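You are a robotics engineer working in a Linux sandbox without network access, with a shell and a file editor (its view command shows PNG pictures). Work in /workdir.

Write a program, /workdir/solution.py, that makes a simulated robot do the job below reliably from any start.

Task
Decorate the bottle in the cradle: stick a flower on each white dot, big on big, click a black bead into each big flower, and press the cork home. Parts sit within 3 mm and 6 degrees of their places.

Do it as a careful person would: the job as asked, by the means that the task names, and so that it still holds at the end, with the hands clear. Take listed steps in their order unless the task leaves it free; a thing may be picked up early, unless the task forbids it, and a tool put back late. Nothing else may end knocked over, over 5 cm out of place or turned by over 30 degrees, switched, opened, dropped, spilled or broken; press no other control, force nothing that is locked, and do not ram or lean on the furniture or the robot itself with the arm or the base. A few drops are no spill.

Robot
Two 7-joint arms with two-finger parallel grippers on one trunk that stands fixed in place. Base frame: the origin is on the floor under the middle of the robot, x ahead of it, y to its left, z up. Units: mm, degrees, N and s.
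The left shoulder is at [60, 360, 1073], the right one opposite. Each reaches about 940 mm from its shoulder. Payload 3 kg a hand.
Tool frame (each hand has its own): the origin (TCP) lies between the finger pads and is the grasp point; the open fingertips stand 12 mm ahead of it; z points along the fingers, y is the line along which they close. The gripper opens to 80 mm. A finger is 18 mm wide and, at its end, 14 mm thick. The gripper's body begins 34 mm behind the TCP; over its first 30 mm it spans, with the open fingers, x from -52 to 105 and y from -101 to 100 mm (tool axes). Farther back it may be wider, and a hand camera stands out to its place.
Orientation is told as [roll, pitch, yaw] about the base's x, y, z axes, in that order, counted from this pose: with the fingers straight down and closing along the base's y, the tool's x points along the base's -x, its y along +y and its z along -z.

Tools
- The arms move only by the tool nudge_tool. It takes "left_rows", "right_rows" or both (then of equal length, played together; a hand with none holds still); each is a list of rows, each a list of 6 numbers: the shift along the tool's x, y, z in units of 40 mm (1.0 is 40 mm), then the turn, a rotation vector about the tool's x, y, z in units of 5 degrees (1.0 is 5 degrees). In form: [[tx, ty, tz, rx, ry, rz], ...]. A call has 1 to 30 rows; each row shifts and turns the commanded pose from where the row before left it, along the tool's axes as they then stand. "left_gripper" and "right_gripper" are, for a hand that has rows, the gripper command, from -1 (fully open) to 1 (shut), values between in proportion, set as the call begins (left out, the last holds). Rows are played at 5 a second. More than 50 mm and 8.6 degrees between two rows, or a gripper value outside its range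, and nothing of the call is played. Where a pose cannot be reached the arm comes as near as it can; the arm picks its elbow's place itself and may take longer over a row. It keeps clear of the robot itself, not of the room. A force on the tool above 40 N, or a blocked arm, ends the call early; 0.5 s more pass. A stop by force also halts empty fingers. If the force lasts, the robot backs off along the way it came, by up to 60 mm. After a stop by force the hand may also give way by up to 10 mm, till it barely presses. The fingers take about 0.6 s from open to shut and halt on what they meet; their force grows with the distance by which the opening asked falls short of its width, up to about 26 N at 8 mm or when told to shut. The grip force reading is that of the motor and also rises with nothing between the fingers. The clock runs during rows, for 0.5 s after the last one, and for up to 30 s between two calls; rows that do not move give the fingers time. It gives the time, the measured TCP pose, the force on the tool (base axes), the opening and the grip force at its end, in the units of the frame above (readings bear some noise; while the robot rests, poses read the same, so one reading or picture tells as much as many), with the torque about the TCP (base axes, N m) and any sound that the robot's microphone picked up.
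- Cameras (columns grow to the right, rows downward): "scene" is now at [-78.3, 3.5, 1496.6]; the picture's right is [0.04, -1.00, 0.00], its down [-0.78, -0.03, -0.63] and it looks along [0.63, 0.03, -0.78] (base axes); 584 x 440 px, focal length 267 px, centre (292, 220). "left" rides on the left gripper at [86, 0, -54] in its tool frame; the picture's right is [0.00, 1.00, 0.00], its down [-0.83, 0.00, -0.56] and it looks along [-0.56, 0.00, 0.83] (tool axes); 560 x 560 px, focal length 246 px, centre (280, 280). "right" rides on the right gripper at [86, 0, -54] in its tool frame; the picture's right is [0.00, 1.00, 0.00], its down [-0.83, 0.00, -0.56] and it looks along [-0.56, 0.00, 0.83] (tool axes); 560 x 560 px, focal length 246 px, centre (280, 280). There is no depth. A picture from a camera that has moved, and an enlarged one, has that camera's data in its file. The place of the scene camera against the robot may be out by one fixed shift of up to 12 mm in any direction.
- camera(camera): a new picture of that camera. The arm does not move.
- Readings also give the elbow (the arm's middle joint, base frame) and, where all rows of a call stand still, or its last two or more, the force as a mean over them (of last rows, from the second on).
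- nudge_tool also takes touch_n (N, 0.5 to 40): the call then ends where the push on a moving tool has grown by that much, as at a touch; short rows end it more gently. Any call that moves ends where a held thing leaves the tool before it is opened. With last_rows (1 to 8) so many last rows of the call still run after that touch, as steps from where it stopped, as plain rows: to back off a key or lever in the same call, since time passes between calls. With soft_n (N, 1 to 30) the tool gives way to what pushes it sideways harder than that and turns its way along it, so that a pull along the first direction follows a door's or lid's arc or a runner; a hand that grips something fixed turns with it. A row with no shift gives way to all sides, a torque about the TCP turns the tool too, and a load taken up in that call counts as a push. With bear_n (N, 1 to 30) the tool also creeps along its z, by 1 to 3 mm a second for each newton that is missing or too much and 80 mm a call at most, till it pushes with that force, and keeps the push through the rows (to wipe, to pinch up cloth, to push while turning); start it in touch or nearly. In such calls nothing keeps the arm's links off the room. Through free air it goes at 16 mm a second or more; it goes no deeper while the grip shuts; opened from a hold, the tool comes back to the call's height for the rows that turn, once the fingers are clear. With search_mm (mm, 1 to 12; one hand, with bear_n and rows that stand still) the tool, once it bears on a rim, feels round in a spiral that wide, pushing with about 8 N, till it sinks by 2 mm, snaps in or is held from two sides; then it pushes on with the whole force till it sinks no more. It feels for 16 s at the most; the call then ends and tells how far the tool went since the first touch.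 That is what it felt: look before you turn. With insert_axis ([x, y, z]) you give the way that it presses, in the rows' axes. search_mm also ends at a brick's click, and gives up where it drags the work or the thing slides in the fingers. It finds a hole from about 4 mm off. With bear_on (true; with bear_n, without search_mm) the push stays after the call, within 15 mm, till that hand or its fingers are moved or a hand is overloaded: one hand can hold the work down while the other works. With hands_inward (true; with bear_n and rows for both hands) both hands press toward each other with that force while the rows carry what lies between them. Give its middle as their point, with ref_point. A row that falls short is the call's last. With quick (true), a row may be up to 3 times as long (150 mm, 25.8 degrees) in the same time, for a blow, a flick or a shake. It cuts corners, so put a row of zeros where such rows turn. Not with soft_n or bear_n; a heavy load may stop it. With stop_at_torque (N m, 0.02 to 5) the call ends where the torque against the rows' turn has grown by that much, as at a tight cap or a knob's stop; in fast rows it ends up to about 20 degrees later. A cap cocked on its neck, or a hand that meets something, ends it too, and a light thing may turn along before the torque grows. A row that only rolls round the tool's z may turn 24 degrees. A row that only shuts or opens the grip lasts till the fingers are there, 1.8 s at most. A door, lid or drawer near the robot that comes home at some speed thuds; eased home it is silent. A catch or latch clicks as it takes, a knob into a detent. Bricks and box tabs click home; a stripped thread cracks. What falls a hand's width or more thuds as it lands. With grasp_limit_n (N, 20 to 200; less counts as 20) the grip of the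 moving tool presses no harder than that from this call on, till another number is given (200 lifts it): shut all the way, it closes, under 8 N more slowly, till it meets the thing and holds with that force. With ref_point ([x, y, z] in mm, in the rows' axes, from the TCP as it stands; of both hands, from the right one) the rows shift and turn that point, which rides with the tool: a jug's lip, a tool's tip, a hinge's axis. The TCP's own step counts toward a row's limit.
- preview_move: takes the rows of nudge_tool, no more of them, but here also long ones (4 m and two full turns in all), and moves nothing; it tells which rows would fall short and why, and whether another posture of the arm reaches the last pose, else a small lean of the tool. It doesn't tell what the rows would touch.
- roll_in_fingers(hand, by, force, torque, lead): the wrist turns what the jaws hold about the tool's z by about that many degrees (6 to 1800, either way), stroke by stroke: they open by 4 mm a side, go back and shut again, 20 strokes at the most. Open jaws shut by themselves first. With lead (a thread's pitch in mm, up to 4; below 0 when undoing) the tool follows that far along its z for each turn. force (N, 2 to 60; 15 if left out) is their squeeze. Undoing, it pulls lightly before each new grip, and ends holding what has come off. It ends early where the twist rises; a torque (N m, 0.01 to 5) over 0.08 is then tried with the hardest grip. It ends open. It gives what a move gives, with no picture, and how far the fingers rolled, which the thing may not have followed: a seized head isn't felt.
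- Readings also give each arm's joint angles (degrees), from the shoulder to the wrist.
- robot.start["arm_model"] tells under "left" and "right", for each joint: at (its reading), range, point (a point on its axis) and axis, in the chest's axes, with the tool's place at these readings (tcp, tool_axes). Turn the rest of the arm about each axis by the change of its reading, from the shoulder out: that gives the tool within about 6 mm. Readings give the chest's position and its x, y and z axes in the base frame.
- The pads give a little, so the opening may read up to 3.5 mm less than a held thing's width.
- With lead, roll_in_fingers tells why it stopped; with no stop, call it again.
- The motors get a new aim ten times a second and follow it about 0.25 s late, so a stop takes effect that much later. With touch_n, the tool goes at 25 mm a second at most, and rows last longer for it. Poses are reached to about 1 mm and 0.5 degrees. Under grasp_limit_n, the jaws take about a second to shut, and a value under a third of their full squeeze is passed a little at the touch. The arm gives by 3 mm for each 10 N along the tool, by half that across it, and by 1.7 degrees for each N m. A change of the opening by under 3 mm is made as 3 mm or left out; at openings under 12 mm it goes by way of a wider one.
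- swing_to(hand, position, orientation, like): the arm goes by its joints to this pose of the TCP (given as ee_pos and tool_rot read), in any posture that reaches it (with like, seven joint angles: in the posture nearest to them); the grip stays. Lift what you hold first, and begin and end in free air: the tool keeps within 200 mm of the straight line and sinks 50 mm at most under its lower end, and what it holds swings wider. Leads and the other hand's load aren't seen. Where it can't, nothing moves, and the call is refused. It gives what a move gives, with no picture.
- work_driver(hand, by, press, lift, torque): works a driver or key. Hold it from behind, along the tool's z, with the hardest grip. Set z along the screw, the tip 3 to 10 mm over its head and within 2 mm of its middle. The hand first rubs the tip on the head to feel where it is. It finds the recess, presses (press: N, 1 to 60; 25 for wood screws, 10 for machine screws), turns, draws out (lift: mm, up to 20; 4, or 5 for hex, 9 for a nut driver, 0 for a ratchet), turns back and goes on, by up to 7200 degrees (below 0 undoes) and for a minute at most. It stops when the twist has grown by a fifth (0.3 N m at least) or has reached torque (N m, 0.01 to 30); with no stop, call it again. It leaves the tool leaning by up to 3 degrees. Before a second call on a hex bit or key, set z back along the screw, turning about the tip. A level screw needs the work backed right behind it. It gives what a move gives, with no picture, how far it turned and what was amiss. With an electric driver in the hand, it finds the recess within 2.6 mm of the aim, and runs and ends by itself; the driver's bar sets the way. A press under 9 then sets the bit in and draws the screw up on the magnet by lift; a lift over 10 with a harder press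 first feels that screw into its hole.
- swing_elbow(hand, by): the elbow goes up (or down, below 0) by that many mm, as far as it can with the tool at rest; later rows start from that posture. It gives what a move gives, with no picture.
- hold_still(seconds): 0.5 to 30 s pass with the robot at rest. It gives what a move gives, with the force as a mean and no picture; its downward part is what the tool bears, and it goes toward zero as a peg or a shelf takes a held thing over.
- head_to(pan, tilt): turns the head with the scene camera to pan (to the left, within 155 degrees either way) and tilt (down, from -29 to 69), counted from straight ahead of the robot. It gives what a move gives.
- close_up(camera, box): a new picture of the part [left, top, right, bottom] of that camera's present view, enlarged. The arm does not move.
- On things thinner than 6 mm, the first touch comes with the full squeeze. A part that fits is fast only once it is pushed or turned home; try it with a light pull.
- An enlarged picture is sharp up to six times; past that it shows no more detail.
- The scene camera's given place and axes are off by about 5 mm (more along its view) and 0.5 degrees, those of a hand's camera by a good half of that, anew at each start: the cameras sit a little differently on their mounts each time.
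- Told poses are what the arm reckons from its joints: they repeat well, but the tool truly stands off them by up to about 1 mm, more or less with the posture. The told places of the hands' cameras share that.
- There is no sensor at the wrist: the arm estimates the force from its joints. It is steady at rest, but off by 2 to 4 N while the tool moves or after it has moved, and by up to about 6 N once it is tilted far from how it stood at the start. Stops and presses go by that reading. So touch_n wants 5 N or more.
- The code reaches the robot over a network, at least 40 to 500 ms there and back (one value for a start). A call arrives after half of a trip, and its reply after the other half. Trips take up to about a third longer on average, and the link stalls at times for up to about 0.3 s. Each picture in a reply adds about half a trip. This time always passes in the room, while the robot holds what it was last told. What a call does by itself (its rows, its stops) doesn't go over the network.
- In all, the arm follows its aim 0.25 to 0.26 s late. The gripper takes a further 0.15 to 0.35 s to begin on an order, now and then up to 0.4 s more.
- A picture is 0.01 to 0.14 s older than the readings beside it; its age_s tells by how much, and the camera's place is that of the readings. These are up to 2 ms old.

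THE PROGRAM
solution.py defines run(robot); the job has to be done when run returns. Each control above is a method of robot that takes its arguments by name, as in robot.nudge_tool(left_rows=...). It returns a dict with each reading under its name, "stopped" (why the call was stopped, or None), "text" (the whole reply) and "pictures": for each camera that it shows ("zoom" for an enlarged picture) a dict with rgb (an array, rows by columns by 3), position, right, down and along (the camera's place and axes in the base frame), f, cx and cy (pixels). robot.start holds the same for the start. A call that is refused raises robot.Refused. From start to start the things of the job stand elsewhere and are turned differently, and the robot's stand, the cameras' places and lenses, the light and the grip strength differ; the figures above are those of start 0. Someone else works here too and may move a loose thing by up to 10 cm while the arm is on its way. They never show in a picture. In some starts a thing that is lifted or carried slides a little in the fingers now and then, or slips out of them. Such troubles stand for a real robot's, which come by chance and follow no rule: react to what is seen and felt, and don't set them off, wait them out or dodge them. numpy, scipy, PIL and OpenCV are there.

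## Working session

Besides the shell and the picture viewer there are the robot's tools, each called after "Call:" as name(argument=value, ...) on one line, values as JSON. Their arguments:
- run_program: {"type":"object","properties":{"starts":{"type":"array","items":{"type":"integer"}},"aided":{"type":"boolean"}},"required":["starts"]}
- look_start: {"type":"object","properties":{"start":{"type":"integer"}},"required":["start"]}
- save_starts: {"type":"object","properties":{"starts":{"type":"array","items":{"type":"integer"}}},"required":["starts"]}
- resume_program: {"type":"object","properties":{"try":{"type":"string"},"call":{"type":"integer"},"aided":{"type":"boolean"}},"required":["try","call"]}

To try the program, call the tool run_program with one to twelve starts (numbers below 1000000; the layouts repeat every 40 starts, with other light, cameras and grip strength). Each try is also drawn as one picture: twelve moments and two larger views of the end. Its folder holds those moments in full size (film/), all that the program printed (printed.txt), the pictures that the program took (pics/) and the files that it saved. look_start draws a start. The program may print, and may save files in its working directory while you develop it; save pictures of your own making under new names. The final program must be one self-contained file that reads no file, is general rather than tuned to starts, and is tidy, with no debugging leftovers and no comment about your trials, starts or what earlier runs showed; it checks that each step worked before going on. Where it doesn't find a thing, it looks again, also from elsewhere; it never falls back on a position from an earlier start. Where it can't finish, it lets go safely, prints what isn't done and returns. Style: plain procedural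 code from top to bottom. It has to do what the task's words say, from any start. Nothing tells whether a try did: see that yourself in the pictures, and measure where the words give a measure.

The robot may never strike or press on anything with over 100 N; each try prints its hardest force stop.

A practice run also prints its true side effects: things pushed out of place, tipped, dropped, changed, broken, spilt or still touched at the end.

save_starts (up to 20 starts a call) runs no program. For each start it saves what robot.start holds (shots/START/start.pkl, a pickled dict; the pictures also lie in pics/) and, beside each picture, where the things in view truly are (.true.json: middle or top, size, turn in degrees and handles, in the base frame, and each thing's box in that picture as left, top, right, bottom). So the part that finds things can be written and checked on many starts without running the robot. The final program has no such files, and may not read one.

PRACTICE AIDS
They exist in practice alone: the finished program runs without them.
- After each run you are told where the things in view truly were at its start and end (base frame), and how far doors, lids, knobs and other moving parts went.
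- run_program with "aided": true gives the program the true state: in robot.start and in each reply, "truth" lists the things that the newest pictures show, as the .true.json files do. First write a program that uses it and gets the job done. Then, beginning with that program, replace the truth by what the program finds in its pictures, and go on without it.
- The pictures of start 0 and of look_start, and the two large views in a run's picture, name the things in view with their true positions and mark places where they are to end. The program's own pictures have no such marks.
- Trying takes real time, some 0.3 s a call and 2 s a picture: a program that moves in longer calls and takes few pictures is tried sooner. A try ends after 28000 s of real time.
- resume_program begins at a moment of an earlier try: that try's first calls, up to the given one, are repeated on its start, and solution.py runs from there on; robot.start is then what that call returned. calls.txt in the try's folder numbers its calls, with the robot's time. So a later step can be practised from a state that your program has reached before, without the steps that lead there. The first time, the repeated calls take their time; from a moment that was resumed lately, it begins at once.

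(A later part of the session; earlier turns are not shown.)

```bash
cd /workdir; cat src/j_job.py dev/tools.py dev/full.py dev/ex14.py
```

```text
# ---------------------------------------------------------------- the steps of the job

def set_flower(seat):
    """Lay a flower on the middle of its dot."""
    hand = fetch(seat)
    arm = state[hand]
    pose = bring(hand, seat)
    view = close_up(hand, seat["centre"], 20)
    dot, radius, seen = find_circle(view, smooth_colours(view)[0], seat["centre"], seat["radius"], 4)
    print('   dot', (dot - seat["centre"]).round(1), round(radius, 1), round(seen, 2))  # DEV
    if seen < 0.5 or abs(radius - seat["radius"]) > 1:
        raise Trouble("the dot is not where it was")
    pose = seated(hand, dict(seat, centre=dot), pose)
    aim = dot + UP * SHOULDER[seat["kind"]]
    for _ in range(3):
        move(hand, [shifted(pose, UP * 20), shifted(pose, UP * 9)], step=8)
        move(hand, [shifted(pose, UP * 4)], step=3)
        creep(hand, shifted(pose, -4 * UP), 6)
        check_grip(hand)
        flower = in_room(arm["held"], arm["pose"])
        flower["centre"][2] = aim[2]
        view = close_up(hand, aim, 20)
        dump('contact', view, part=flower, aim=aim)  # DEV
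        flower = fit_part(flower, [view], (2, 2, 0.1, 1, 1, 5))
        miss = (flower["centre"] - aim) * [1, 1, 0]
        log('contact', flower, off=(arm["pose"] - pose).round(1), miss=miss.round(1))  # DEV
        if np.linalg.norm(miss) < 1.2:
            break
        pose = shifted(pose, (arm["pose"][:3] - pose[:3]) * [1, 1, 0] - miss)
        rise(hand, 8)
    let_go(hand)
    flower = fit_part(flower, [close_up(hand, aim, 22)], (3, 3, 0.1, 1, 1, 10))
    log('released', flower, miss=(flower["centre"] - aim).round(1))  # DEV
    if flower["match"] < 0.45 or np.linalg.norm(flower["centre"] - aim) > 2.2:
        raise Trouble("the flower did not stay on the middle of its dot")
    seat["part"] = dict(flower, centre=flower["centre"] + seat["centre"] - dot)


def set_bead(seat):
    """Stand a bead in the hole of a big flower."""
    hand = fetch(seat)
    arm = state[hand]
    for _ in range(3):
        pose = bring(hand, seat)
        view = close_up(hand, seat["centre"], 20)
        flower = fit_part(seat["under"]["part"], [view], (3, 3, 0.1, 0.5, 0.5, 5))
        top = flower["centre"] + UP * SHOULDER["big"]
        hole, radius, seen = find_circle(view, -smooth_colours(view)[1], top, 2.8, 1.2)
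        log('hole', flower, off=(hole - top).round(2), r=round(radius, 2), seen=seen)  # DEV
        if seen < 0.6 or abs(radius - 2.8) > 0.7:
            raise Trouble("the hole of the flower is not where it was")
        pose = seated(hand, dict(seat, centre=hole), pose)
        move(hand, [shifted(pose, UP * 22), shifted(pose, UP * 13)], step=8)
        move(hand, [shifted(pose, UP * 7)], step=3)
        touched = creep(hand, pose, 6)
        check_grip(hand)
        height = in_room(arm["held"], arm["pose"])["centre"][2] - SHOULDER["bead"] - hole[2]
        print('   in', touched, (arm["pose"] - pose).round(1), pose.round(), 'height %.1f' % height)  # DEV
        dump('beadin', close_up(hand, hole, 20), held=arm["held"], hole=hole); truth('bead', hole)  # DEV
        if height < 4.6:
            let_go(hand)
            middle = seat["under"]["part"]["centre"] + UP * (SHOULDER["big"] + SHOULDER["bead"] + 1)
            seat["part"] = {"kind": "bead", "centre": middle, "axes": np.eye(3), "sure": 9, "sunk": True}
            return
        rise(hand, 15)
    raise Trouble("the stem of the bead did not find the hole")


def set_cork(seat):
    """Put the cork into the neck and push it in, while the other hand backs the cradle."""
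    hand = fetch(seat)
    arm, outward = state[hand], seat["axes"][:, 2]
    pose = bring(hand, seat)
    close_up(hand, seat["centre"], 30)  # DEV
    brace(other_hand(hand))
    look_at_held(hand)
    pose = seated(hand, seat, pose)
    move(hand, [shifted(pose, outward * 24), shifted(pose, outward * 19)], step=3)
    arm["idle force"] = arm["force"]
    touched = creep(hand, shifted(pose, outward * 7), 10)
    print('   in', touched, ((arm["pose"] - pose)[:3] @ state["bench"]["axes"]).round(1), arm["force"])  # DEV
    close_up(hand, seat["centre"], 40); truth('cork', seat["centre"])  # DEV
    if (arm["pose"] - pose)[:3] @ outward > 11:
        move(hand, [shifted(pose, outward * 24)], step=5)
        raise Trouble("the cork did not find the neck")
    bear(hand, -outward, 30, 30)
    bear(hand, -outward, 4, 15)
    close_up(hand, seat["centre"], 40); truth('cork', seat["centre"]); truth('bottle', seat["centre"])  # DEV
    cork = in_room(arm["held"], arm["pose"])
    let_go(hand)
    seat["part"] = dict(cork, centre=seat["centre"] + outward * SHOULDER["cork"], sunk=True)
    seat["home"] = state["snapped"]


def press_home(seat):
    """Press a part that is in its seat till it is fast."""
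    part, outward = seat["part"], seat["axes"][:, 2]
    hand = state["busy"] if state["busy"] in seat["hands"] else seat["hands"][0]
    make_room_for(hand)
    top = part["centre"] + outward * SHAPES[part["kind"]][0][:, 2].max()
    if part["kind"] == "cork":
        brace(other_hand(hand))
    force, seconds = (20, 3) if FAMILY[part["kind"]] == "flower" else (30, 0.5)
    depth = press(hand, top, -outward, force, seconds, part)
    print('   pressed %.1f' % depth, state["snapped"])  # DEV
    if FAMILY[part["kind"]] == "flower":
        seat["home"] = abs(depth) < 2
    else:
        seat["home"] = state["snapped"]


def check_work():
    """Look at the bottle from above: where it lies now, and which parts are still in place."""
    hand = state["busy"]
    for _ in range(2):
        middle = state["bottle"]["centre"]
        if not face(hand, middle + UP * BOTTLE_TOP, 230):
            raise Trouble("the hand cannot get a view of the bottle")
        view = close_up(hand, middle, 150)
        fits = [fit_shape(state["bottle"], [outline_of(view, patch)], (50, 50, 0.01))
                for patch in blue_patches(view, 3000)[:2]]
        bottle = min(fits, key=lambda fit: fit["misfit"], default=None)
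        if bottle and bottle["misfit"] < 2:
            break
        park(hand)
        rough = find_bottle()
        follow(dict(rough, centre=np.r_[rough["centre"][:2], middle[2]]))
    else:
        raise Trouble("the bottle was lost from sight")
    follow(bottle)
    dump('check', view, bottle=bottle, seats=state["seats"])  # DEV
    print('  check p%d' % NP[0], to_bench(bottle["centre"]).round(1), 'yaw %.1f misfit %.2f' % (np.degrees(np.arctan2(*(state["bench"]["axes"].T @ bottle["axes"])[1::-1, 0])), bottle["misfit"])); truth('bottle', bottle["centre"])  # DEV
    if gap_between(bottle, state["bench"]) > 9:
        for side in state["hands"]:
            height = state[side]["bench"]["centre"][2]
            state[side]["bench"] = dict(bottle, centre=np.r_[bottle["centre"][:2], height])
        state["bench"] = state[hand]["bench"]
    for seat in state["seats"]:
        if seat["part"]:
            seen = fit_part(seat["part"], [view], (3, 3, 0.1, 0.5, 0.5, 5))
            off = gap_between(seen, seat)
            log(' seat', seen, off=((seen["centre"] - seat["centre"]) @ bottle["axes"]).round(1))  # DEV
            seat["part"] = seen if seen["match"] > 0.3 else None
            if not seat["part"] or (seat["kind"] == "cork" and off > SHOULDER["cork"] + 2.5):
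                seat["home"] = False


def free_hands():
    """After a mishap: lay down what a hand still holds, and lift the hands off the work."""
    for hand in sorted(HANDS, key=lambda side: bool(state[side]["held"])):
        arm = state[hand]
        try:
            if arm["held"]:
                state["last seen"] = arm["pose"][:3]
                check_grip(hand)
                rise(hand)
                lay_down(hand)
        except (Trouble, state["robot"].Refused) as trouble:
            print(trouble)
        if arm["held"]:
            creep(hand, shifted(arm["pose"], -UP * 150), 6)
            let_go(hand)
        elif to_bench(arm["pose"][:3])[2] < 60:
            go(hand, [shifted(arm["pose"], UP * 30)], step=10)


def list_seats():
    """The places that take a part, in the order of the job."""
    hands = state["hands"]
    dots = max((state[hand]["dots"] for hand in hands), key=len)
    middle = np.mean([dot["centre"] for dot in dots], 0)
    flowers = [{"kind": "big" if dot["radius"] > 8.5 else "small", "radius": dot["radius"], "hands": hands,
                "centre": np.r_[dot["centre"][:2], from_bench(UP * BOTTLE_TOP)[2]], "axes": np.eye(3)}
               for dot in dots]
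    flowers.sort(key=lambda seat: (seat["kind"], np.linalg.norm(seat["centre"] - middle)))
    beads = [{"kind": "bead", "under": seat, "hands": hands, "axes": np.eye(3),
              "centre": seat["centre"] + UP * 2 * SHOULDER["big"]} for seat in flowers if seat["kind"] == "big"]
    beads.sort(key=lambda seat: -to_bench(seat["centre"])[1])
    mouth = from_bench([MOUTH, 0, 0])
    cork = {"kind": "cork", "hands": [nearest_hand(mouth + 300 * unit(mouth - middle))], "centre": mouth,
            "axes": state["bench"]["axes"] @ turn([0, -90, 0])}
    seats = flowers + beads + [cork]
    for seat in seats:
        seat.update(part=None, home=False, tries=0, tried=[])
    return seats


def prepare(robot):
    """Find the bottle, calibrate the hands' cameras on it, and look over the bench."""
    state.clear()
    state.update(robot=robot, loose=[], seats=[], tried=[], snapped=False)
    for hand in HANDS:
        state[hand] = {"pose": np.zeros(6), "mount": np.zeros(9), "held": None}
    note(robot.start)
    for hand in HANDS:
        park(hand)
    state["bench"] = state["bottle"] = find_bottle()
    state["hands"] = [hand for hand in HANDS if calibrate(hand) or calibrate(hand)]
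    if not state["hands"]:
        raise Trouble("the bottle could not be measured")
    state["seats"] = list_seats()
    survey([-40], 150, 330)


def next_seat():
    for seat in state["seats"]:
        if not seat["home"] and seat["tries"] < 7 and seat.get("under", {"home": True})["home"]:
            return seat
    return None


def fill(seat):
    """One try at getting a part into a seat and fast there, with a look at the outcome."""
    state["tried"] = seat["tried"]
    seat["tries"] += 1
    state["snapped"] = False
    state["last seen"] = None
    try:
        if not seat["part"]:
            {"flower": set_flower, "bead": set_bead, "cork": set_cork}[FAMILY[seat["kind"]]](seat)
        if not seat["home"]:
            press_home(seat)
    except (Trouble, state["robot"].Refused) as trouble:
        print(f"{NAMES[seat['kind']]}: {trouble}")
        EV.append('%s:%s' % (seat["kind"], str(trouble)[:60]))  # DEV
        free_hands()
        check_work()
        if state["last seen"] is not None:
            look_over(nearest_hand(state["last seen"]), state["last seen"], 125, 280)
    else:
        free_hands()
        check_work()


import pickle, time
TR=[]; NP=[0]; EV=[]; WHY=[]
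TN={'big resin flower':'big','small resin flower':'small','centre bead':'bead','bottle cork':'cork','stem-painted bottle':'bottle','flower project board':'board'}
def spy(robot):
    for name in ('camera','close_up'):
        def f(_g=getattr(robot,name),**k):
            r=_g(**k); NP[0]+=1
            if r.get('truth'): TR[:]=r['truth']
            return r
        setattr(robot,name,f)
def true_near(kind,c):
    T=[t for t in TR if FAMILY.get(TN.get(t['name']),TN.get(t['name']))==FAMILY.get(kind,kind)]
    return min(T,key=lambda t:np.linalg.norm(np.array(t['centre'])-c)) if T else None
def truth(kind,c):
    t=true_near(kind,c)
    if t: print('   TRUE',kind,((np.array(t['centre'])-c)@state['bench']['axes']).round(1),'tilt',t['tilt'],'yaw',t['yaw'])
def log(tag,part,plan=None,was=None,now=None,**k):
    s='  %s p%d %s %s tilt %.0f m %.2f'%(tag,NP[0],part['kind'],to_bench(part['centre']).round().astype(int),tilt_of(part),part.get('match',0))
    t=true_near(part['kind'],part['centre'])
    if plan:
        s='  %s %s %s op %d cost %.1f c %s'%(tag,plan['hand'],plan['pose'].round().astype(int),plan['opening'],plan['cost'],in_hand(part,plan['pose'])['centre'].round(1))
    elif t: s+=' err %s tt %d'%((part['centre']-part['axes'][:,2]*{'bead':2,'cork':8}.get(part['kind'],0)-t['centre']).round(1),t['tilt'])
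    if was: s+=' c %s d %s dang %.1f'%(now['centre'].round(1),(now['centre']-was['centre']).round(1),angle_between(now['axes'][:,2],was['axes'][:,2]))
    print(s,*['%s %s'%kv for kv in k.items()])
def heard(r):
    for line in r['text'].splitlines():
        if line.startswith('heard'): print('   SOUND',line[:100],r.get('heard'))
    if r['stopped'] and 'as much as was asked' not in r['stopped']: print('   STOP',r['stopped'])
def dump(tag,view,**k):
    v={a:b for a,b in view.items() if a not in ('flower','bead','cork','hidden','rgb')}
    v['png']=cv2.imencode('.png',view['rgb'])[1]
    pickle.dump(dict(view=v,white=state[view['camera']]['white'],truth=list(TR),bench=state['bench'],**k),open('d_%03d_%s.pkl'%(NP[0],tag),'wb'))
def final_truth():
    T=[(TN.get(t['name']),t) for t in TR]
    b=[t for n,t in T if n=='bottle']
    if not b: return
    A=turn(UP*(b[0]['yaw']-90)); c=np.array(b[0]['centre'])
    D=np.array([(-14.3,-21.6),(31.8,-7.5),(-0.3,23.3),(66.6,-25.7),(46.6,27.3),(79.1,8.4)])
    out=[]
    for n,t in T:
        p=(np.array(t['centre'])-c)@A
        if n=='cork': out.append('cork %s t%d y%d'%(p.round(1),t['tilt'],(t['yaw']-b[0]['yaw'])%360))
        elif n in('big','small','bead'): out.append('%s %.1f z%.0f t%d'%(n[:2],np.linalg.norm(D-p[:2],axis=1).min(),p[2],t['tilt']))
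    print('FINAL',', '.join(out))
def run(robot):
    spy(robot); t0=time.time()
    prepare(robot)
    print('loose',[(p['kind'],to_bench(p['centre'])[:2].round().tolist()) for p in state['loose'] if p['sure']>SURE])
    while seat := next_seat():
        print('SEAT',seat['kind'],to_bench(seat['centre']).round(),'try',seat['tries'],'t',round(time.time()-t0))
        fill(seat)
    for h in HANDS: park(h)
    print('HOME',''.join(str(int(s['home'])) for s in state['seats']),'tries',[s['tries'] for s in state['seats']],EV)
    final_truth()
    print('real',round(time.time()-t0))
def rel(hand,seat):
    close_up(hand,seat['centre'],60)
    f=true_near('small',seat['centre']); b=true_near('bottle',seat['centre'])
    return np.array(f['centre']),((np.array(f['centre'])-b['centre'])@turn(UP*(b['yaw']-90)))[:2]
def shove(hand,seat,d,far):
    arm=state[hand]
    c,r0=rel(hand,seat); c[2]=seat['centre'][2]
    yaw=np.degrees(np.arctan2(d[1],d[0]))
    yaw+=180*round((arm['pose'][5]-yaw)/180)
    pose=pose_with(c-d*21+UP*2.5,np.array([0,0,12.]),0,0,yaw)
    travel(hand,shifted(pose,UP*25),0,[pose])
    move(hand,[pose],step=6); f0=arm['force']
    move(hand,[shifted(pose,d*(3.5+far))],step=1.5)
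    f=-(arm['force']-f0)@d
    move(hand,[pose],step=4); rise(hand,25)
    c,r1=rel(hand,seat)
    return c,r0,r1,f
def put(seat,dv,grip_force):
    hand=fetch(seat); arm=state[hand]
    pose=bring(hand,seat)
    view = close_up(hand, seat["centre"], 20)
    dot=find_circle(view, smooth_colours(view)[0], seat["centre"], seat["radius"], 5)[0]
    dot=dot+state['bench']['axes'][:,1]*dv*np.sign(to_bench(dot)[1])
    pose=seated(hand,dict(seat,centre=dot),pose)
    move(hand,[shifted(pose,UP*20),shifted(pose,UP*9)],step=8)
    move(hand,[shifted(pose,UP*4)],step=3)
    arm['idle force']=arm['force']
    creep(hand,shifted(pose,-4*UP),6)
    if grip_force:
        bear(hand,-UP,grip_force,10); note(state['robot'].hold_still(seconds=3)); bear(hand,-UP,5,10)
    f=in_room(arm['held'],arm['pose'])
    let_go(hand)
    seat['part']=dict(f,centre=np.r_[f['centre'][:2],dot[2]+4.5])
    return hand
def trials(robot,order):
    smalls=state['seats'][3:6]
    smalls.sort(key=lambda s:to_bench(s['centre'])[0])   # back edge, front edge, middle
    OUT=[]; u,v=state['bench']['axes'].T[:2]; n=0
    for t in order:
        seat=smalls[t['k']]; side=np.sign(to_bench(seat['centre'])[1])
        if seat['part']: continue
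        try:
            hand=put(seat,t.get('dv',0),t.get('grip',0)); arm=state[hand]
            _,r=rel(hand,seat)
            top=seat['part']['centre']+UP*4.5; d=-turn(u*-t.get('tilt',0)*side)@UP
            if t.get('F'): press(hand,top,d,t['F'],t.get('s',3),seat['part'])
            if t.get('own'):
                pose=touchings(hand,top,d,obstacles(seat['part']))[0][0]
                travel(hand,shifted(pose,-14*d),0,[pose]); move(hand,[shifted(pose,-1*d)],step=3); f0=arm['force']
                play(hand,[STILL]*30,bear_n=t['own']); t['got']=(arm['force']-f0).round().tolist()
                move(hand,[shifted(arm['pose'],-14*d)],step=4); move(hand,[shifted(pose,-14*d)],step=8)
            c,r0,r1,f=shove(hand,seat,u,4.5)
            stuck=r1[0]-r0[0]<2
            OUT.append('%s put%s pressed%s shoved%s f%.0f %s'%(str(t).replace("'",''),r.round(1),r0.round(1),r1.round(1),f,'STUCK' if stuck else 'loose'))
            print(OUT[-1])
            if not stuck or t.get('pull'):
                state['loose'].append(dict(seat['part'],centre=c,sure=9)); seat['part']=None
            check_work()
        except Trouble as e:
            OUT.append('%s %s'%(t,e)); seat['part']=None; free_hands(); check_work()
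    print(' '*1000); print('\n'.join(OUT))
ORDERS=[[dict(k=2,grip=22,pull=1),dict(k=2,F=20,pull=1),dict(k=0,grip=22),dict(k=0,F=36),dict(k=1,F=36),dict(k=1,own=20)],
        [dict(k=0,F=20,tilt=5),dict(k=0,F=20,tilt=-4),dict(k=0,F=20,dv=-2),dict(k=1,F=20,tilt=5),dict(k=1,F=20,tilt=-4),dict(k=1,F=20,dv=-2)],
        [dict(k=2,F=8),dict(k=2,F=14),dict(k=2,F=20),dict(k=0,F=20,s=20),dict(k=0,own=25),dict(k=1,own=12)],
        [dict(k=0,F=20,dv=2),dict(k=0,F=30,tilt=8),dict(k=1,F=20,dv=2),dict(k=1,F=30,tilt=8),dict(k=2,F=25,dv=2),dict(k=2,F=25,tilt=5)]]
def run(robot):
    spy(robot); prepare(robot)
    x=state['bench']['centre'][0]
    trials(robot,ORDERS[int(np.argmin(np.abs(np.array([560,666,630,700])-x)))])
```

```bash
cd /workdir; ls runs | tail -30; ls runs/026_start3; grep -v "^ *$" runs/026_start3/printed.txt | cut -c1-200 | head -150
```

```text
015_start0
016_start0
017_start0
018_start0
019_start0
019_start3
020_start0
020_start3
021_start0
021_start24
021_start3
021_start4
022_start0
022_start24
022_start3
022_start4
023_start0
023_start24
023_start3
023_start4
024_start3
024_start4
025_start0
025_start24
025_start3
025_start4
026_start0
026_start24
026_start3
026_start4
calls.txt
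d_021_check.pkl
d_025_held.pkl
d_030_check.pkl
d_034_held.pkl
d_039_check.pkl
d_043_held.pkl
d_048_check.pkl
d_052_held.pkl
d_057_check.pkl
d_061_held.pkl
d_066_check.pkl
film
film.png
pics
printed.txt
solution.py
left misfit 0.7056494462558089
left mount [-0.62  1.05  3.68  0.25  0.21 -0.01  0.12 -0.4  -0.01] res 0.11 n 23 True bench [665.8 -29.8 790.5] yaw -44.58 misfit 0.71
right misfit 0.7345581568867242
right mount [-2.49  3.02  3.1  -0.02 -0.34  0.38  0.15  0.79  0.9 ] res 0.10 n 24 True bench [666.1 -28.9 790.8] yaw -44.49 misfit 0.73
  fit p19 small [  32 -121  -17] tilt 2 m 0.94 err [-0.2 -0.1  0.7] tt 0
  plan right [ 604 -139  782    0    0   29] op 23 cost 2.1 c [-0.   0.5  8.8]
  hover p20 small [  32 -121  -17] tilt 0 m 0.04 err [13.7 40.2  9.5] tt 0
  check p21 [0.1 0.  0. ] yaw -0.1 misfit 0.28
   TRUE bottle [ 0.6 -0.9  0.2] tilt 90 yaw 45.0
  fit p23 small [  50 -160  -26] tilt 7 m 0.66 err [-0.2  0.2  0.8] tt 0
  plan right [ 588 -182  773    0    0   53] op 23 cost 3.9 c [-4.5  0.5  8.7]
  hover p24 small [  50 -160  -26] tilt 0 m 0.68 err [-0.7 -0.5  1. ] tt 0
   at grip [-0.   0.3  0.3 -0.1  0.2  0. ]
  held p25 small [45 48 49] tilt 1 m 0.88 err [-0.4  0.   0. ] tt 0 c [-4.4  0.3  8.9] d [-0.   0.3 -0.1] dang 1.3
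   press pose [ 7.178e+02 -4.310e+01  8.348e+02 -2.000e-01 -4.000e+00  4.900e+01]
     push 0.0 [717.8 -43.1 835.1] [-1.5  0.1  1.2] False
     push 0.5 [718.8 -42.1 834.7] [-1.   0.3  6.7] False
     push 0.6 [718.9 -42.  834.6] [-2.  -0.9 11.7] False
     push 0.7 [719.1 -41.7 834.5] [-3.  -0.5 16.9] False
     push 0.7 [719.2 -41.7 834.5] [-3.4 -0.5 18.6] False
{k: 0, F: 20, tilt: -4} put[46.7 28.3] pressed[44.5 27.6] shoved[48.8 27.6] f1 loose
  check p30 [0.  0.1 0. ] yaw 0.0 misfit 0.33
   TRUE bottle [ 1.4 -0.2  0.2] tilt 90 yaw 45.0
  fit p32 small [51 27 27] tilt 2 m 0.76 err [ 0.6 -0.   0.6] tt 0
  plan left [721 -44 826   0   0  19] op 23 cost 3.1 c [-0.  -0.5  8.8]
  hover p33 small [51 28 26] tilt 0 m 0.81 err [ 0.7 -0.5 -0.1] tt 0
   at grip [-0.5 -0.1 -0.1  0.1 -0.1 -0.1]
  held p34 small [58 46 48] tilt 1 m 0.78 err [ 0.3  0.4 -0.4] tt 0 c [-0.6 -0.2  8.5] d [-0.1 -0.2 -0.2] dang 1.3
   press pose [716.9 -45.4 834.5   0.   -0.   18. ]
     push 0.0 [716.5 -45.3 834.4] [-0.6  1.6  1.6] False
     push 0.0 [716.8 -45.5 834.4] [-3.   2.9  6. ] False
     push 0.1 [717.  -45.6 834.3] [-4.6  2.6 10.7] False
     push 0.3 [717.  -45.4 834.1] [-3.7  2.8 15. ] False
     push 0.3 [717.  -45.4 834.1] [-2.2  2.5 17.7] False
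     push 0.3 [717.  -45.5 834.1] [-2.   2.3 17.7] False
     push 0.3 [717.1 -45.5 834.1] [-2.8  2.8 19.2] False
{k: 0, F: 20, dv: -2} put[45.3 24. ] pressed[46.7 24. ] shoved[46.  24.7] f9 STUCK
  check p39 [1.8 1.1 0. ] yaw -0.2 misfit 0.45
   TRUE bottle [ 0.6 -0.4  0.5] tilt 90 yaw 45.0
   seat p39 small [49 25 26] tilt 0 m 0.72 err [ 0.1 -0.6  0. ] tt 0 off [-0.2 -2.4  4.5]
  fit p41 small [ 194 -123  -17] tilt 1 m 0.91 err [-0.3  0.4  0.7] tt 0
  plan right [ 719 -253  782    0    0   50] op 23 cost 3.4 c [0.  0.5 8.7]
  hover p42 small [ 194 -122  -17] tilt 0 m 0.93 err [-0.1  0.5  0.4] tt 0
   at grip [-0.5  0.3  0.  -0.1  0.   0.1]
  held p43 small [68 -4 48] tilt 1 m 0.86 err [ 0.6  0.2 -0.1] tt 1 c [-0.3  0.   8.6] d [-0.1  0.  -0.2] dang 1.1
   press pose [ 6.968e+02 -9.650e+01  8.348e+02  2.000e-01 -5.000e+00  4.300e+01]
     push 0.0 [697.  -96.6 834.8] [ 1.4  1.1 -0.4] False
     push 0.1 [697.1 -96.6 834.7] [-0.6  0.   4.7] False
     push 0.2 [697.3 -96.5 834.6] [-4.  -3.1 10.8] False
     push 0.3 [697.4 -96.5 834.5] [-5.6 -4.3 16.4] False
     push 0.0 [697.5 -96.7 834.8] [-5.5 -2.7 18. ] False
{k: 1, F: 20, tilt: 5} put[ 66.5 -25.5] pressed[ 66.5 -24. ] shoved[ 72.1 -24. ] f0 loose
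  check p48 [2.2 1.2 0. ] yaw -0.1 misfit 0.28
   TRUE bottle [0.6 0.1 0.2] tilt 90 yaw 45.0
   seat p48 small [49 25 26] tilt 0 m 0.61 err [0.9 0.3 0.3] tt 0 off [-0.2 -2.3  4.5]
  fit p50 small [ 75 -24  27] tilt 3 m 0.83 err [-0.1 -0.5  0.6] tt 0
  plan right [703 -98 826   0   0  14] op 23 cost 4.0 c [ 0.  -0.5  8.8]
  hover p51 small [ 75 -23  26] tilt 0 m 0.81 err [ 0.3 -0.  -0.1] tt 0
   at grip [-0.5 -0.9  0.   0.1 -0.3  0. ]
  held p52 small [82 -7 49] tilt 1 m 0.83 err [ 1.1  0.7 -0.3] tt 1 c [-0.7  0.2  8.8] d [0.  0.2 0. ] dang 1.1
   press pose [ 6.978e+02 -9.440e+01  8.348e+02 -2.000e-01  4.000e+00  4.300e+01]
     push 0.0 [697.9 -95.4 834.7] [ 1.8 -0.7 -1.1] False
     push 0.1 [698.  -95.1 834.6] [-0.9 -1.2  4.8] False
     push 0.2 [698.  -95.1 834.5] [-0.9 -2.3 10. ] False
     push 0.3 [698.1 -95.1 834.4] [-2.1 -1.2 15.1] False
     push 0.4 [698.1 -95.  834.3] [-4.2 -2.3 19. ] False
{k: 1, F: 20, tilt: -4} put[ 65.8 -26.2] pressed[ 65.8 -26.2] shoved[ 71.4 -26.2] f0 loose
  check p57 [2.3 1.4 0. ] yaw -0.1 misfit 0.29
   TRUE bottle [ 0.5 -0.1  0.2] tilt 90 yaw 45.0
   seat p57 small [50 25 26] tilt 0 m 0.61 err [1.1 0.4 0.3] tt 0 off [-0.2 -2.3  4.5]
  fit p59 small [ 74 -25  27] tilt 4 m 0.82 err [0.2 0.1 0.5] tt 0
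  plan left [ 703 -100  827    0   -5  -23] op 23 cost 4.3 c [3.4 0.5 9.3]
  hover p60 small [ 74 -25  26] tilt 0 m 0.84 err [ 0.5 -0.7 -0.1] tt 0
   at grip [-0.4  0.4  0.1  0.   0.2 -0. ]
  held p61 small [ 90 -18  48] tilt 1 m 0.82 err [ 0.2 -0.3 -1. ] tt 0 c [ 2.9 -0.2  9.6] d [ 0.  -0.2  0.1] dang 0.5
   press pose [698.8 -94.3 834.5   0.   -0.  -24. ]
     push 0.0 [699.2 -94.3 834.6] [ 1.2 -0.9  2.2] False
     push 0.1 [699.2 -94.3 834.5] [-0.6  0.2  6.4] False
     push 0.2 [699.2 -94.4 834.4] [-3.   1.7 11.4] False
     push 0.2 [699.2 -94.4 834.4] [-5.   3.1 16.3] False
     push 0.3 [699.1 -94.5 834.3] [-4.6  4.1 18.3] False
{k: 1, F: 20, dv: -2} put[ 65.8 -24.7] pressed[ 66.5 -24. ] shoved[ 70.7 -24. ] f1 loose
  check p66 [2.2 2.1 0. ] yaw -0.2 misfit 0.51
   TRUE bottle [ 0.3 -0.   0.5] tilt 90 yaw 45.0
   seat p66 small [49 26 26] tilt 0 m 0.70 err [ 0.1 -0.1  0. ] tt 0 off [-0.2 -2.4  4.5]
{'k': 0, 'F': 20, 'tilt': 5} the small flower is no longer where it was
{k: 0, F: 20, tilt: -4} put[46.7 28.3] pressed[44.5 27.6] shoved[48.8 27.6] f1 loose
{k: 0, F: 20, dv: -2} put[45.3 24. ] pressed[46.7 24. ] shoved[46.  24.7] f9 STUCK
{k: 1, F: 20, tilt: 5} put[ 66.5 -25.5] pressed[ 66.5 -24. ] shoved[ 72.1 -24. ] f0 loose
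{k: 1, F: 20, tilt: -4} put[ 65.8 -26.2] pressed[ 65.8 -26.2] shoved[ 71.4 -26.2] f0 loose
{k: 1, F: 20, dv: -2} put[ 65.8 -24.7] pressed[ 66.5 -24. ] shoved[ 70.7 -24. ] f1 loose
```

View /workdir/start0/pics/000_scene.png

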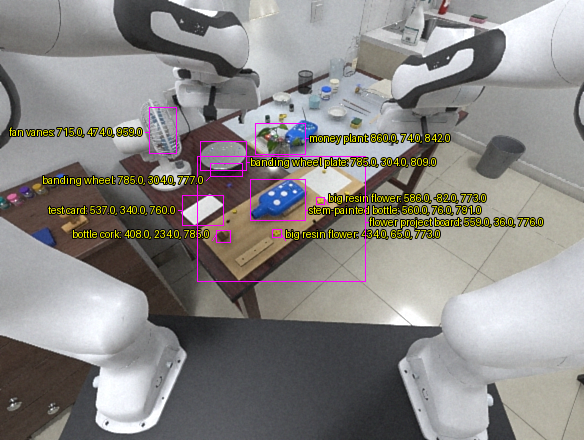

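```bash
cd /workdir; ls start0 start0/pics runs/021_start3 runs/021_start3/film | head -80; ls shots | head -3; ls shots/0 shots/0/pics; cat shots/0/pics/*left.true.json | head -c 2500
```

```text
runs/021_start3:
calls.txt
d_021_held.pkl
d_023_contact.pkl
d_025_check.pkl
d_029_held.pkl
d_031_contact.pkl
d_032_contact.pkl
d_034_check.pkl
d_038_held.pkl
d_040_contact.pkl
d_042_check.pkl
d_046_held.pkl
d_048_contact.pkl
d_049_contact.pkl
d_051_check.pkl
d_055_held.pkl
d_057_contact.pkl
d_058_contact.pkl
d_060_check.pkl
d_064_held.pkl
d_066_contact.pkl
d_067_contact.pkl
d_069_check.pkl
d_073_check.pkl
d_078_held.pkl
d_080_beadin.pkl
d_081_check.pkl
d_085_held.pkl
d_087_beadin.pkl
d_088_check.pkl
d_092_held.pkl
d_094_beadin.pkl
d_095_check.pkl
d_099_held.pkl
d_101_held.pkl
d_104_check.pkl
film
film.png
pics
printed.txt
solution.py

runs/021_start3/film:
00_0s.png
01_22s.png
02_67s.png
03_90s.png
04_129s.png
05_162s.png
06_226s.png
07_282s.png
08_388s.png
09_480s.png
10_624s.png
11_679s.png

start0:
pics

start0/pics:
000_left.json
000_left.png
000_right.json
000_right.png
000_scene.json
000_scene.png
0
1
10
shots/0:
pics
start.pkl

shots/0/pics:
000_left.json
000_left.png
000_left.true.json
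000_right.json
000_right.png
000_right.true.json
000_scene.json
000_scene.png
000_scene.true.json
{"time_s": 0.0, "things": [{"name": "big resin flower", "centre": [434.0, 65.0, 773.0], "size": [27.0, 26.0, 9.0], "yaw": -110.0, "tilt": 0, "foot_top_z": [769.0, 778.0], "box": [142, 40, 168, 72]}, {"name": "big resin flower", "centre": [834.0, -210.0, 764.0], "size": [27.0, 26.0, 9.0], "yaw": -100.0, "tilt": 0, "foot_top_z": [760.0, 769.0], "box": [71, 308, 87, 320]}, {"name": "big resin flower", "centre": [586.0, -82.0, 773.0], "size": [27.0, 26.0, 9.0], "yaw": 13.0, "tilt": 0, "foot_top_z": [769.0, 778.0], "box": [74, 184, 97, 203]}, {"name": "small resin flower", "centre": [520.0, 219.0, 773.0], "size": [17.0, 16.0, 9.0], "yaw": -60.0, "tilt": 0, "foot_top_z": [769.0, 778.0], "box": [283, 135, 296, 150]}, {"name": "small resin flower", "centre": [628.0, -184.0, 773.0], "size": [17.0, 16.0, 9.0], "yaw": 162.0, "tilt": 0, "foot_top_z": [769.0, 778.0], "box": [25, 215, 41, 227]}, {"name": "small resin flower", "centre": [747.0, -103.0, 775.0], "size": [17.0, 16.0, 9.0], "yaw": 62.0, "tilt": 0, "foot_top_z": [770.0, 779.0], "box": [107, 278, 118, 288]}, {"name": "centre bead", "centre": [475.0, 232.0, 775.0], "size": [12.0, 12.0, 16.0], "yaw": -119.0, "tilt": 90, "foot_top_z": [768.0, 782.0], "box": [295, 92, 306, 108]}, {"name": "centre bead", "centre": [486.0, -60.0, 775.0], "size": [12.0, 12.0, 16.0], "yaw": 107.0, "tilt": 90, "foot_top_z": [768.0, 782.0], "box": [60, 104, 75, 120]}, {"name": "bottle cork", "centre": [408.0, 234.0, 785.0], "size": [32.0, 32.0, 35.0], "yaw": -134.0, "tilt": 90, "foot_top_z": [768.0, 802.0], "box": [287, 0, 327, 46]}, {"name": "fan vanes", "centre": [715.0, 474.0, 959.0], "moves": "turns", "axis": [-0.52, 0.86, 0.0], "pivot": [701.0, 497.0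, 959.0], "now": 0.0, "shut_open": [0.0, 180.0], "box": [464, 290, 560, 427]}, {"name": "stem-painted bottle", "centre": [560.0, 76.0, 791.0], "size": [103.0, 44.0, 205.0], "yaw": 45.0, "tilt": 90, "foot_top_z": [769.0, 813.0], "box": [116, 103, 241, 248]}, {"name": "test card", "centre": [537.0, 340.0, 760.0], "size": [125.0, 80.0, 1.0], "yaw": -40.0, "tilt": 0, "foot_top_z": [760.0, 761.0], "box": [322, 90, 428, 207]}, {"name": "flower project board", "centre": [559.0, 36.0, 776.0], "size": [600.0, 240.0, 33.0], "yaw": -45.0, "tilt": 0, "foot_top_z": [760.0, 793.0], "box": [10, 0, 387, 323]}, {"name": "banding wheel plate", "centre": [785.0, 304.0, 809.0], "handles": [[723.0, 242.0, 809.0]], "moves": "turns", "axis": [0.0, 0.0, 1.0], "pivot": [785.0, 304.0, 800.0], "now": -0.0, "shut_
```

View /workdir/runs/021_start3/film.png

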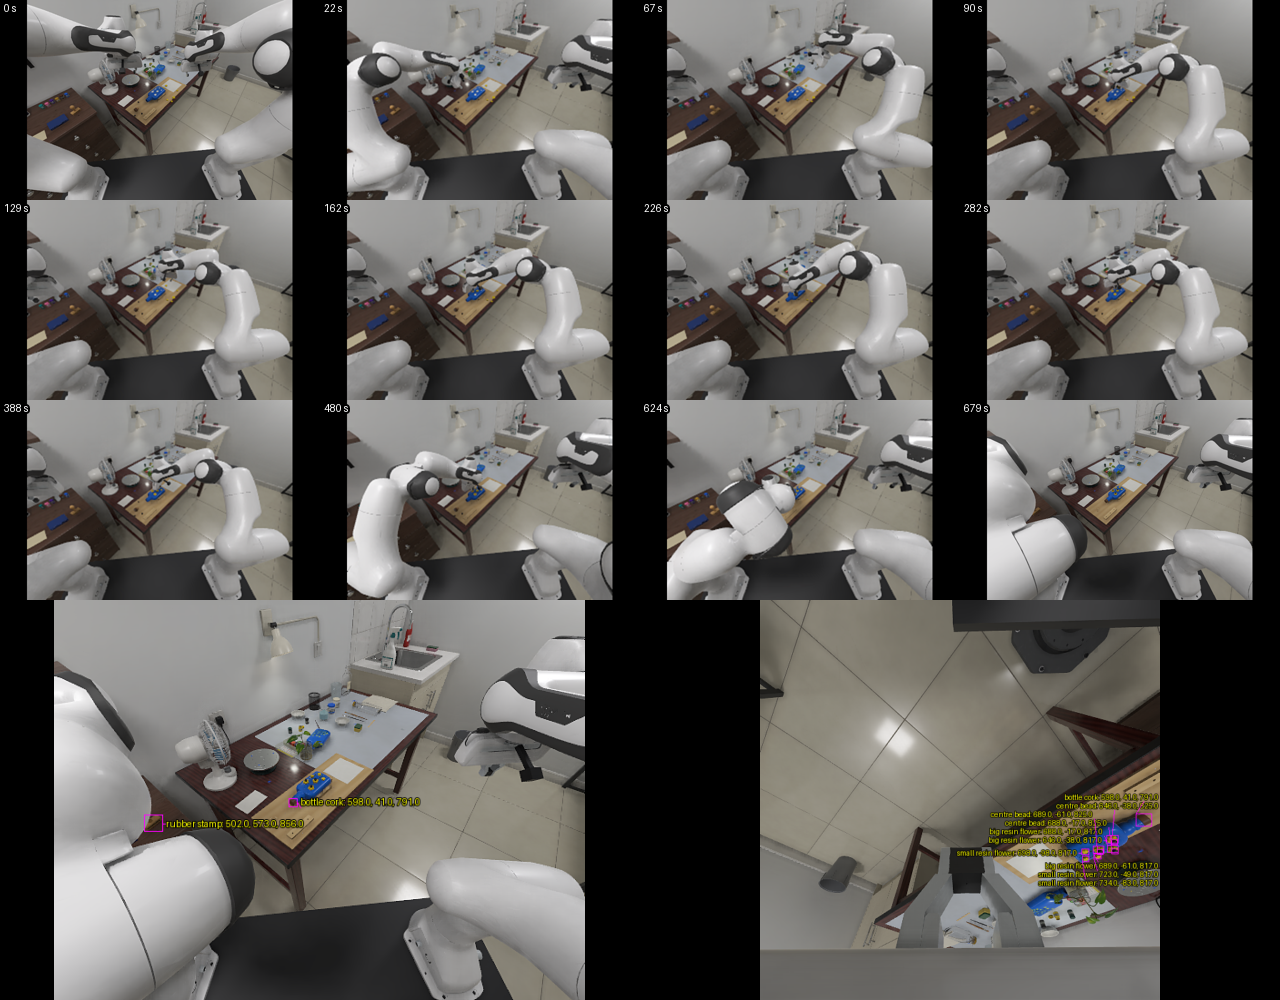

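```bash
cd /workdir; cat t20.py; python3 t20.py 021_start0 021_start3 021_start4 021_start24 2>&1 | cut -c1-220
```

```text
from t17 import *
import sys
S=4
U,V=np.meshgrid(np.arange(-40,100,1/S),np.arange(-38,38,1/S))
def surf(v): return 22*(1-np.abs(v/50)**3.5)**(1/3.5)+0.4
def plan(v,b):
    P=np.dstack([U,V,surf(V)])@b['axes'].T+b['centre']
    px=pixels_of(v,P)
    return np.dstack([sample(c,px) for c in v['rgb'].astype(np.float32).transpose(2,0,1)])
for run in sys.argv[1:]:
    print(run); ref=None
    for f in sorted(glob.glob(f'runs/{run}/d_*check.pkl')):
        d,v=load(f); b=d['bottle']; im=plan(v,b)
        r,g,bl=im.transpose(2,0,1)
        paint=np.clip((g+3)/(bl+3),0.3,1.1).astype(np.float32)
        bad=cv2.dilate((r>0.6*bl+12).astype(np.uint8)&(r>40),np.ones((17,17)))
        paint=cv2.GaussianBlur(paint,(0,0),2); paint[bad>0]=np.median(paint)
        if ref is None:
            ref=paint; refbad=bad
            w=(r>0.72*bl)&(bl>0.8*r)&(r>80)
            dots=[np.array([-40,-38])+(s.mean(0)-0.5)/S for s in blobs(w,500)]
            print(' dots',np.round(dots,1).tolist())
        W=np.eye(2,3,dtype=np.float32)
        try: cc,W=cv2.findTransformECC(ref,paint,W,cv2.MOTION_EUCLIDEAN,(3,100,1e-5),(1-bad).astype(np.uint8),5)
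        except Exception as e: print('fail'); continue
        row=[]
        for dot in dots:
            q=(W@np.r_[(dot-[-40,-38])*S,1])/S+[-40,-38]
            cell='     .     '
            for s in d['seats']:
                if s['part'] and FAMILY[s['kind']]=='flower':
                    if np.linalg.norm(((s['centre']-b['centre'])@b['axes'])[:2]-q)<6:
                        p=fit_part(s['part'],[v],(3,3,0.1,.5,.5,5))
                        cell='%5.1f,%5.1f'%tuple(((p['centre']-b['centre'])@b['axes'])[:2]-q)
            row.append(cell)
        print(f[-13:-10],v['camera'][0],'cc %.2f'%cc,((W@[70*S,38*S,1])/S-[70,38]).round(1),'|'.join(row))
021_start0
 dots [[-13.6, -22.1], [0.3, 23.3], [80.2, 8.8], [47.8, 27.5], [68.2, -25.8]]
025 r cc 1.00 [-0. -0.]      .     |     .     |     .     |     .     |     .     
033 l cc 0.99 [-0.7 -0.4]      .     |  0.4, -0.6|     .     |     .     |     .     
042 r cc 0.99 [ 0.  -0.1]  -1.3, -1.2|  0.1, -0.5|     .     |     .     |     .     
050 l cc 0.98 [-0.8 -0.4]  -0.9, -1.0|  0.5, -0.6|     .     | -0.0, -0.3|     .     
059 r cc 0.98 [-0.9 -0.3]  -1.5, -1.2| -0.1, -0.6|     .     | -0.5, -0.2|  0.6,  0.4
064 r cc 0.98 [-1.  -0.2]  -1.6, -1.3| -0.1, -0.5|     .     | -0.5, -0.1|     .     
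073 l cc 0.98 [-0.8 -0.4]  -0.8, -0.9|  0.5, -0.5|     .     |  0.1, -0.2| -1.3, -0.6
096 l cc 0.99 [-0.7 -0.4]  -0.9, -0.9|  0.5, -0.5|  0.3, -0.4|  0.1, -0.3| -1.4, -0.6
103 l cc 0.95 [-0.8 -0.2]  -0.8, -0.9|  0.6, -0.5|  0.3, -0.3|  0.1, -0.2| -1.4, -0.6
110 l cc 0.97 [-0.8 -0.5]  -0.9, -1.0|  0.5, -0.6|  0.2, -0.5|  0.1, -0.5| -1.4, -0.7
120 l cc 0.87 [-0.8 -0.4]  -0.9, -1.0|  0.5, -0.7|  0.2, -0.5|  0.1, -0.7| -1.4, -0.8
129 l cc 0.85 [-0.6 -0.3]  -1.0, -0.9|  0.4, -0.6|  0.2, -0.5| -1.7, -1.5| -2.7, -0.3
021_start3
 dots [[0.3, 22.9], [-13.8, -22.1], [79.6, 8.0], [47.4, 26.9], [67.4, -26.2]]
025 r cc 1.00 [0. 0.]      .     |     .     |     .     |     .     |     .     
034 r cc 0.98 [-0.1  0.1]   0.4, -1.1|     .     |     .     |     .     |     .     
042 r cc 0.99 [-0. -0.]   0.6, -1.2|  0.1, -0.1|     .     |     .     |     .     
051 r cc 0.99 [-0.1 -0. ]   0.7, -1.2|  0.1, -0.1|     .     |  0.8, -2.7|     .     
060 r cc 0.97 [-0.1  0.2]   0.5, -1.2| -0.1, -0.2|     .     |  0.6, -2.7| -0.5, -2.2
069 r cc 0.98 [-0.1  0.2]   0.5, -1.1| -0.1, -0.1|  0.7, -0.2|  0.6, -2.6| -0.5, -2.1
073 l cc 0.98 [-0.3 -0. ]   0.7, -1.3|  0.1, -0.1|  0.8, -0.3|  0.8, -2.8| -0.4, -2.3
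081 l cc 0.92 [-0.2  0.2]   0.7, -1.1|  0.1,  0.1|  0.9, -0.0|  0.9, -2.4| -0.3, -2.0
088 l cc 0.86 [-0.3 -0. ]   0.7, -1.3|  0.1, -0.0|  0.8, -0.3|  0.8, -2.8| -0.6, -2.1
095 r cc 0.83 [-0.2  0.2]   0.6, -1.1| -0.5, -0.6|  0.8, -0.3|  0.6, -2.7| -0.4, -2.1
104 l cc 0.82 [ 0.1 -0. ]   0.8, -1.2| -0.2, -0.5|  0.9, -0.3|  1.0, -2.8| -1.8, -1.9
021_start4
 dots [[-13.8, -22.0], [0.2, 23.0], [79.4, 8.3], [47.3, 27.1], [67.3, -25.9]]
024 r cc 1.00 [-0. -0.]      .     |     .     |     .     |     .     |     .     
032 r cc 0.97 [ 0. -0.]      .     |  0.7,  0.1|     .     |     .     |     .     
040 r cc 0.97 [-0.1 -0. ]  -0.4,  0.7|  0.7,  0.0|     .     |     .     |     .     
049 r cc 0.97 [-0.1  0. ]  -0.4,  0.7|  0.8,  0.1|     .     |  0.6, -2.7|     .     
057 r cc 0.97 [-0. -0.]  -0.4,  0.7|  0.7,  0.1|     .     |  0.6, -2.6|  0.8, -0.9
068 l cc 0.98 [-0.2 -0.2]  -0.1,  0.8|  1.0, -0.0|  0.6,  0.4|  0.9, -2.9|  1.1, -0.9
075 l cc 0.93 [-0.2  0. ]  -0.1,  0.9| -0.4,  0.4|  0.7,  0.5|  0.8, -2.5|  1.2, -0.8
082 r cc 0.90 [-0.  -0.1]  -0.2,  0.7| -0.5, -0.5|  0.8,  0.4|  1.1, -3.4|  1.4, -1.3
089 l cc 0.86 [-0.2 -0.2]  -0.9, -0.0| -0.5, -0.9|  0.6,  0.3|  1.0, -3.7|  0.9, -1.1
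098 l cc 0.86 [ 0.2 -0.3]  -0.8, -0.0| -1.1, -0.5|  0.7,  0.3|  0.1, -3.7|  0.2, -1.0
021_start24
 dots [[0.3, 23.0], [-13.7, -22.0], [79.5, 8.1], [47.4, 27.0], [67.4, -26.1]]
024 l cc 1.00 [-0. -0.]      .     |     .     |     .     |     .     |     .     
033 l cc 0.98 [-0.2  0.1]   0.1, -0.9|     .     |     .     |     .     |     .     
041 l cc 0.99 [-0.  0.]   0.3, -1.0| -0.3, -0.1|     .     |     .     |     .     
049 l cc 0.99 [ 0.1 -0.1]   0.2, -0.9| -0.4, -0.1|     .     | -0.5, -1.0|     .     
057 l cc 0.99 [-0.  -0.1]   0.2, -1.0| -0.5, -0.2|     .     | -0.5, -1.3|  0.2, -0.4
061 r cc 0.92 [-0.5  0.3]  -0.7, -0.8| -1.2, -0.5|     .     | -1.0, -1.0|  0.0, -0.4
071 l cc 0.98 [-0.2  0.1]   0.1, -1.0| -0.5, -0.1|  0.3,  0.0| -0.8, -1.2| -0.0, -0.1
081 l cc 0.93 [-0.1  0.1]  -0.4, -0.6| -0.6, -0.2|  0.4,  0.1| -0.8, -1.2| -0.0, -0.2
091 r cc 0.97 [ 0.5 -0.2]  -0.7, -0.5| -0.9, -0.5|  0.6, -0.0| -0.5, -2.0|  0.2, -0.6
098 l cc 0.85 [-0.1 -0.2]  -0.2, -0.6| -0.4, -0.1|  0.5, -0.1| -0.3, -2.7|  0.1, -0.5
107 l cc 0.85 [ 0.4 -0.1]  -0.2, -0.6| -0.3, -0.2|  0.5, -0.1| -1.3, -2.4| -1.1,  0.0
```

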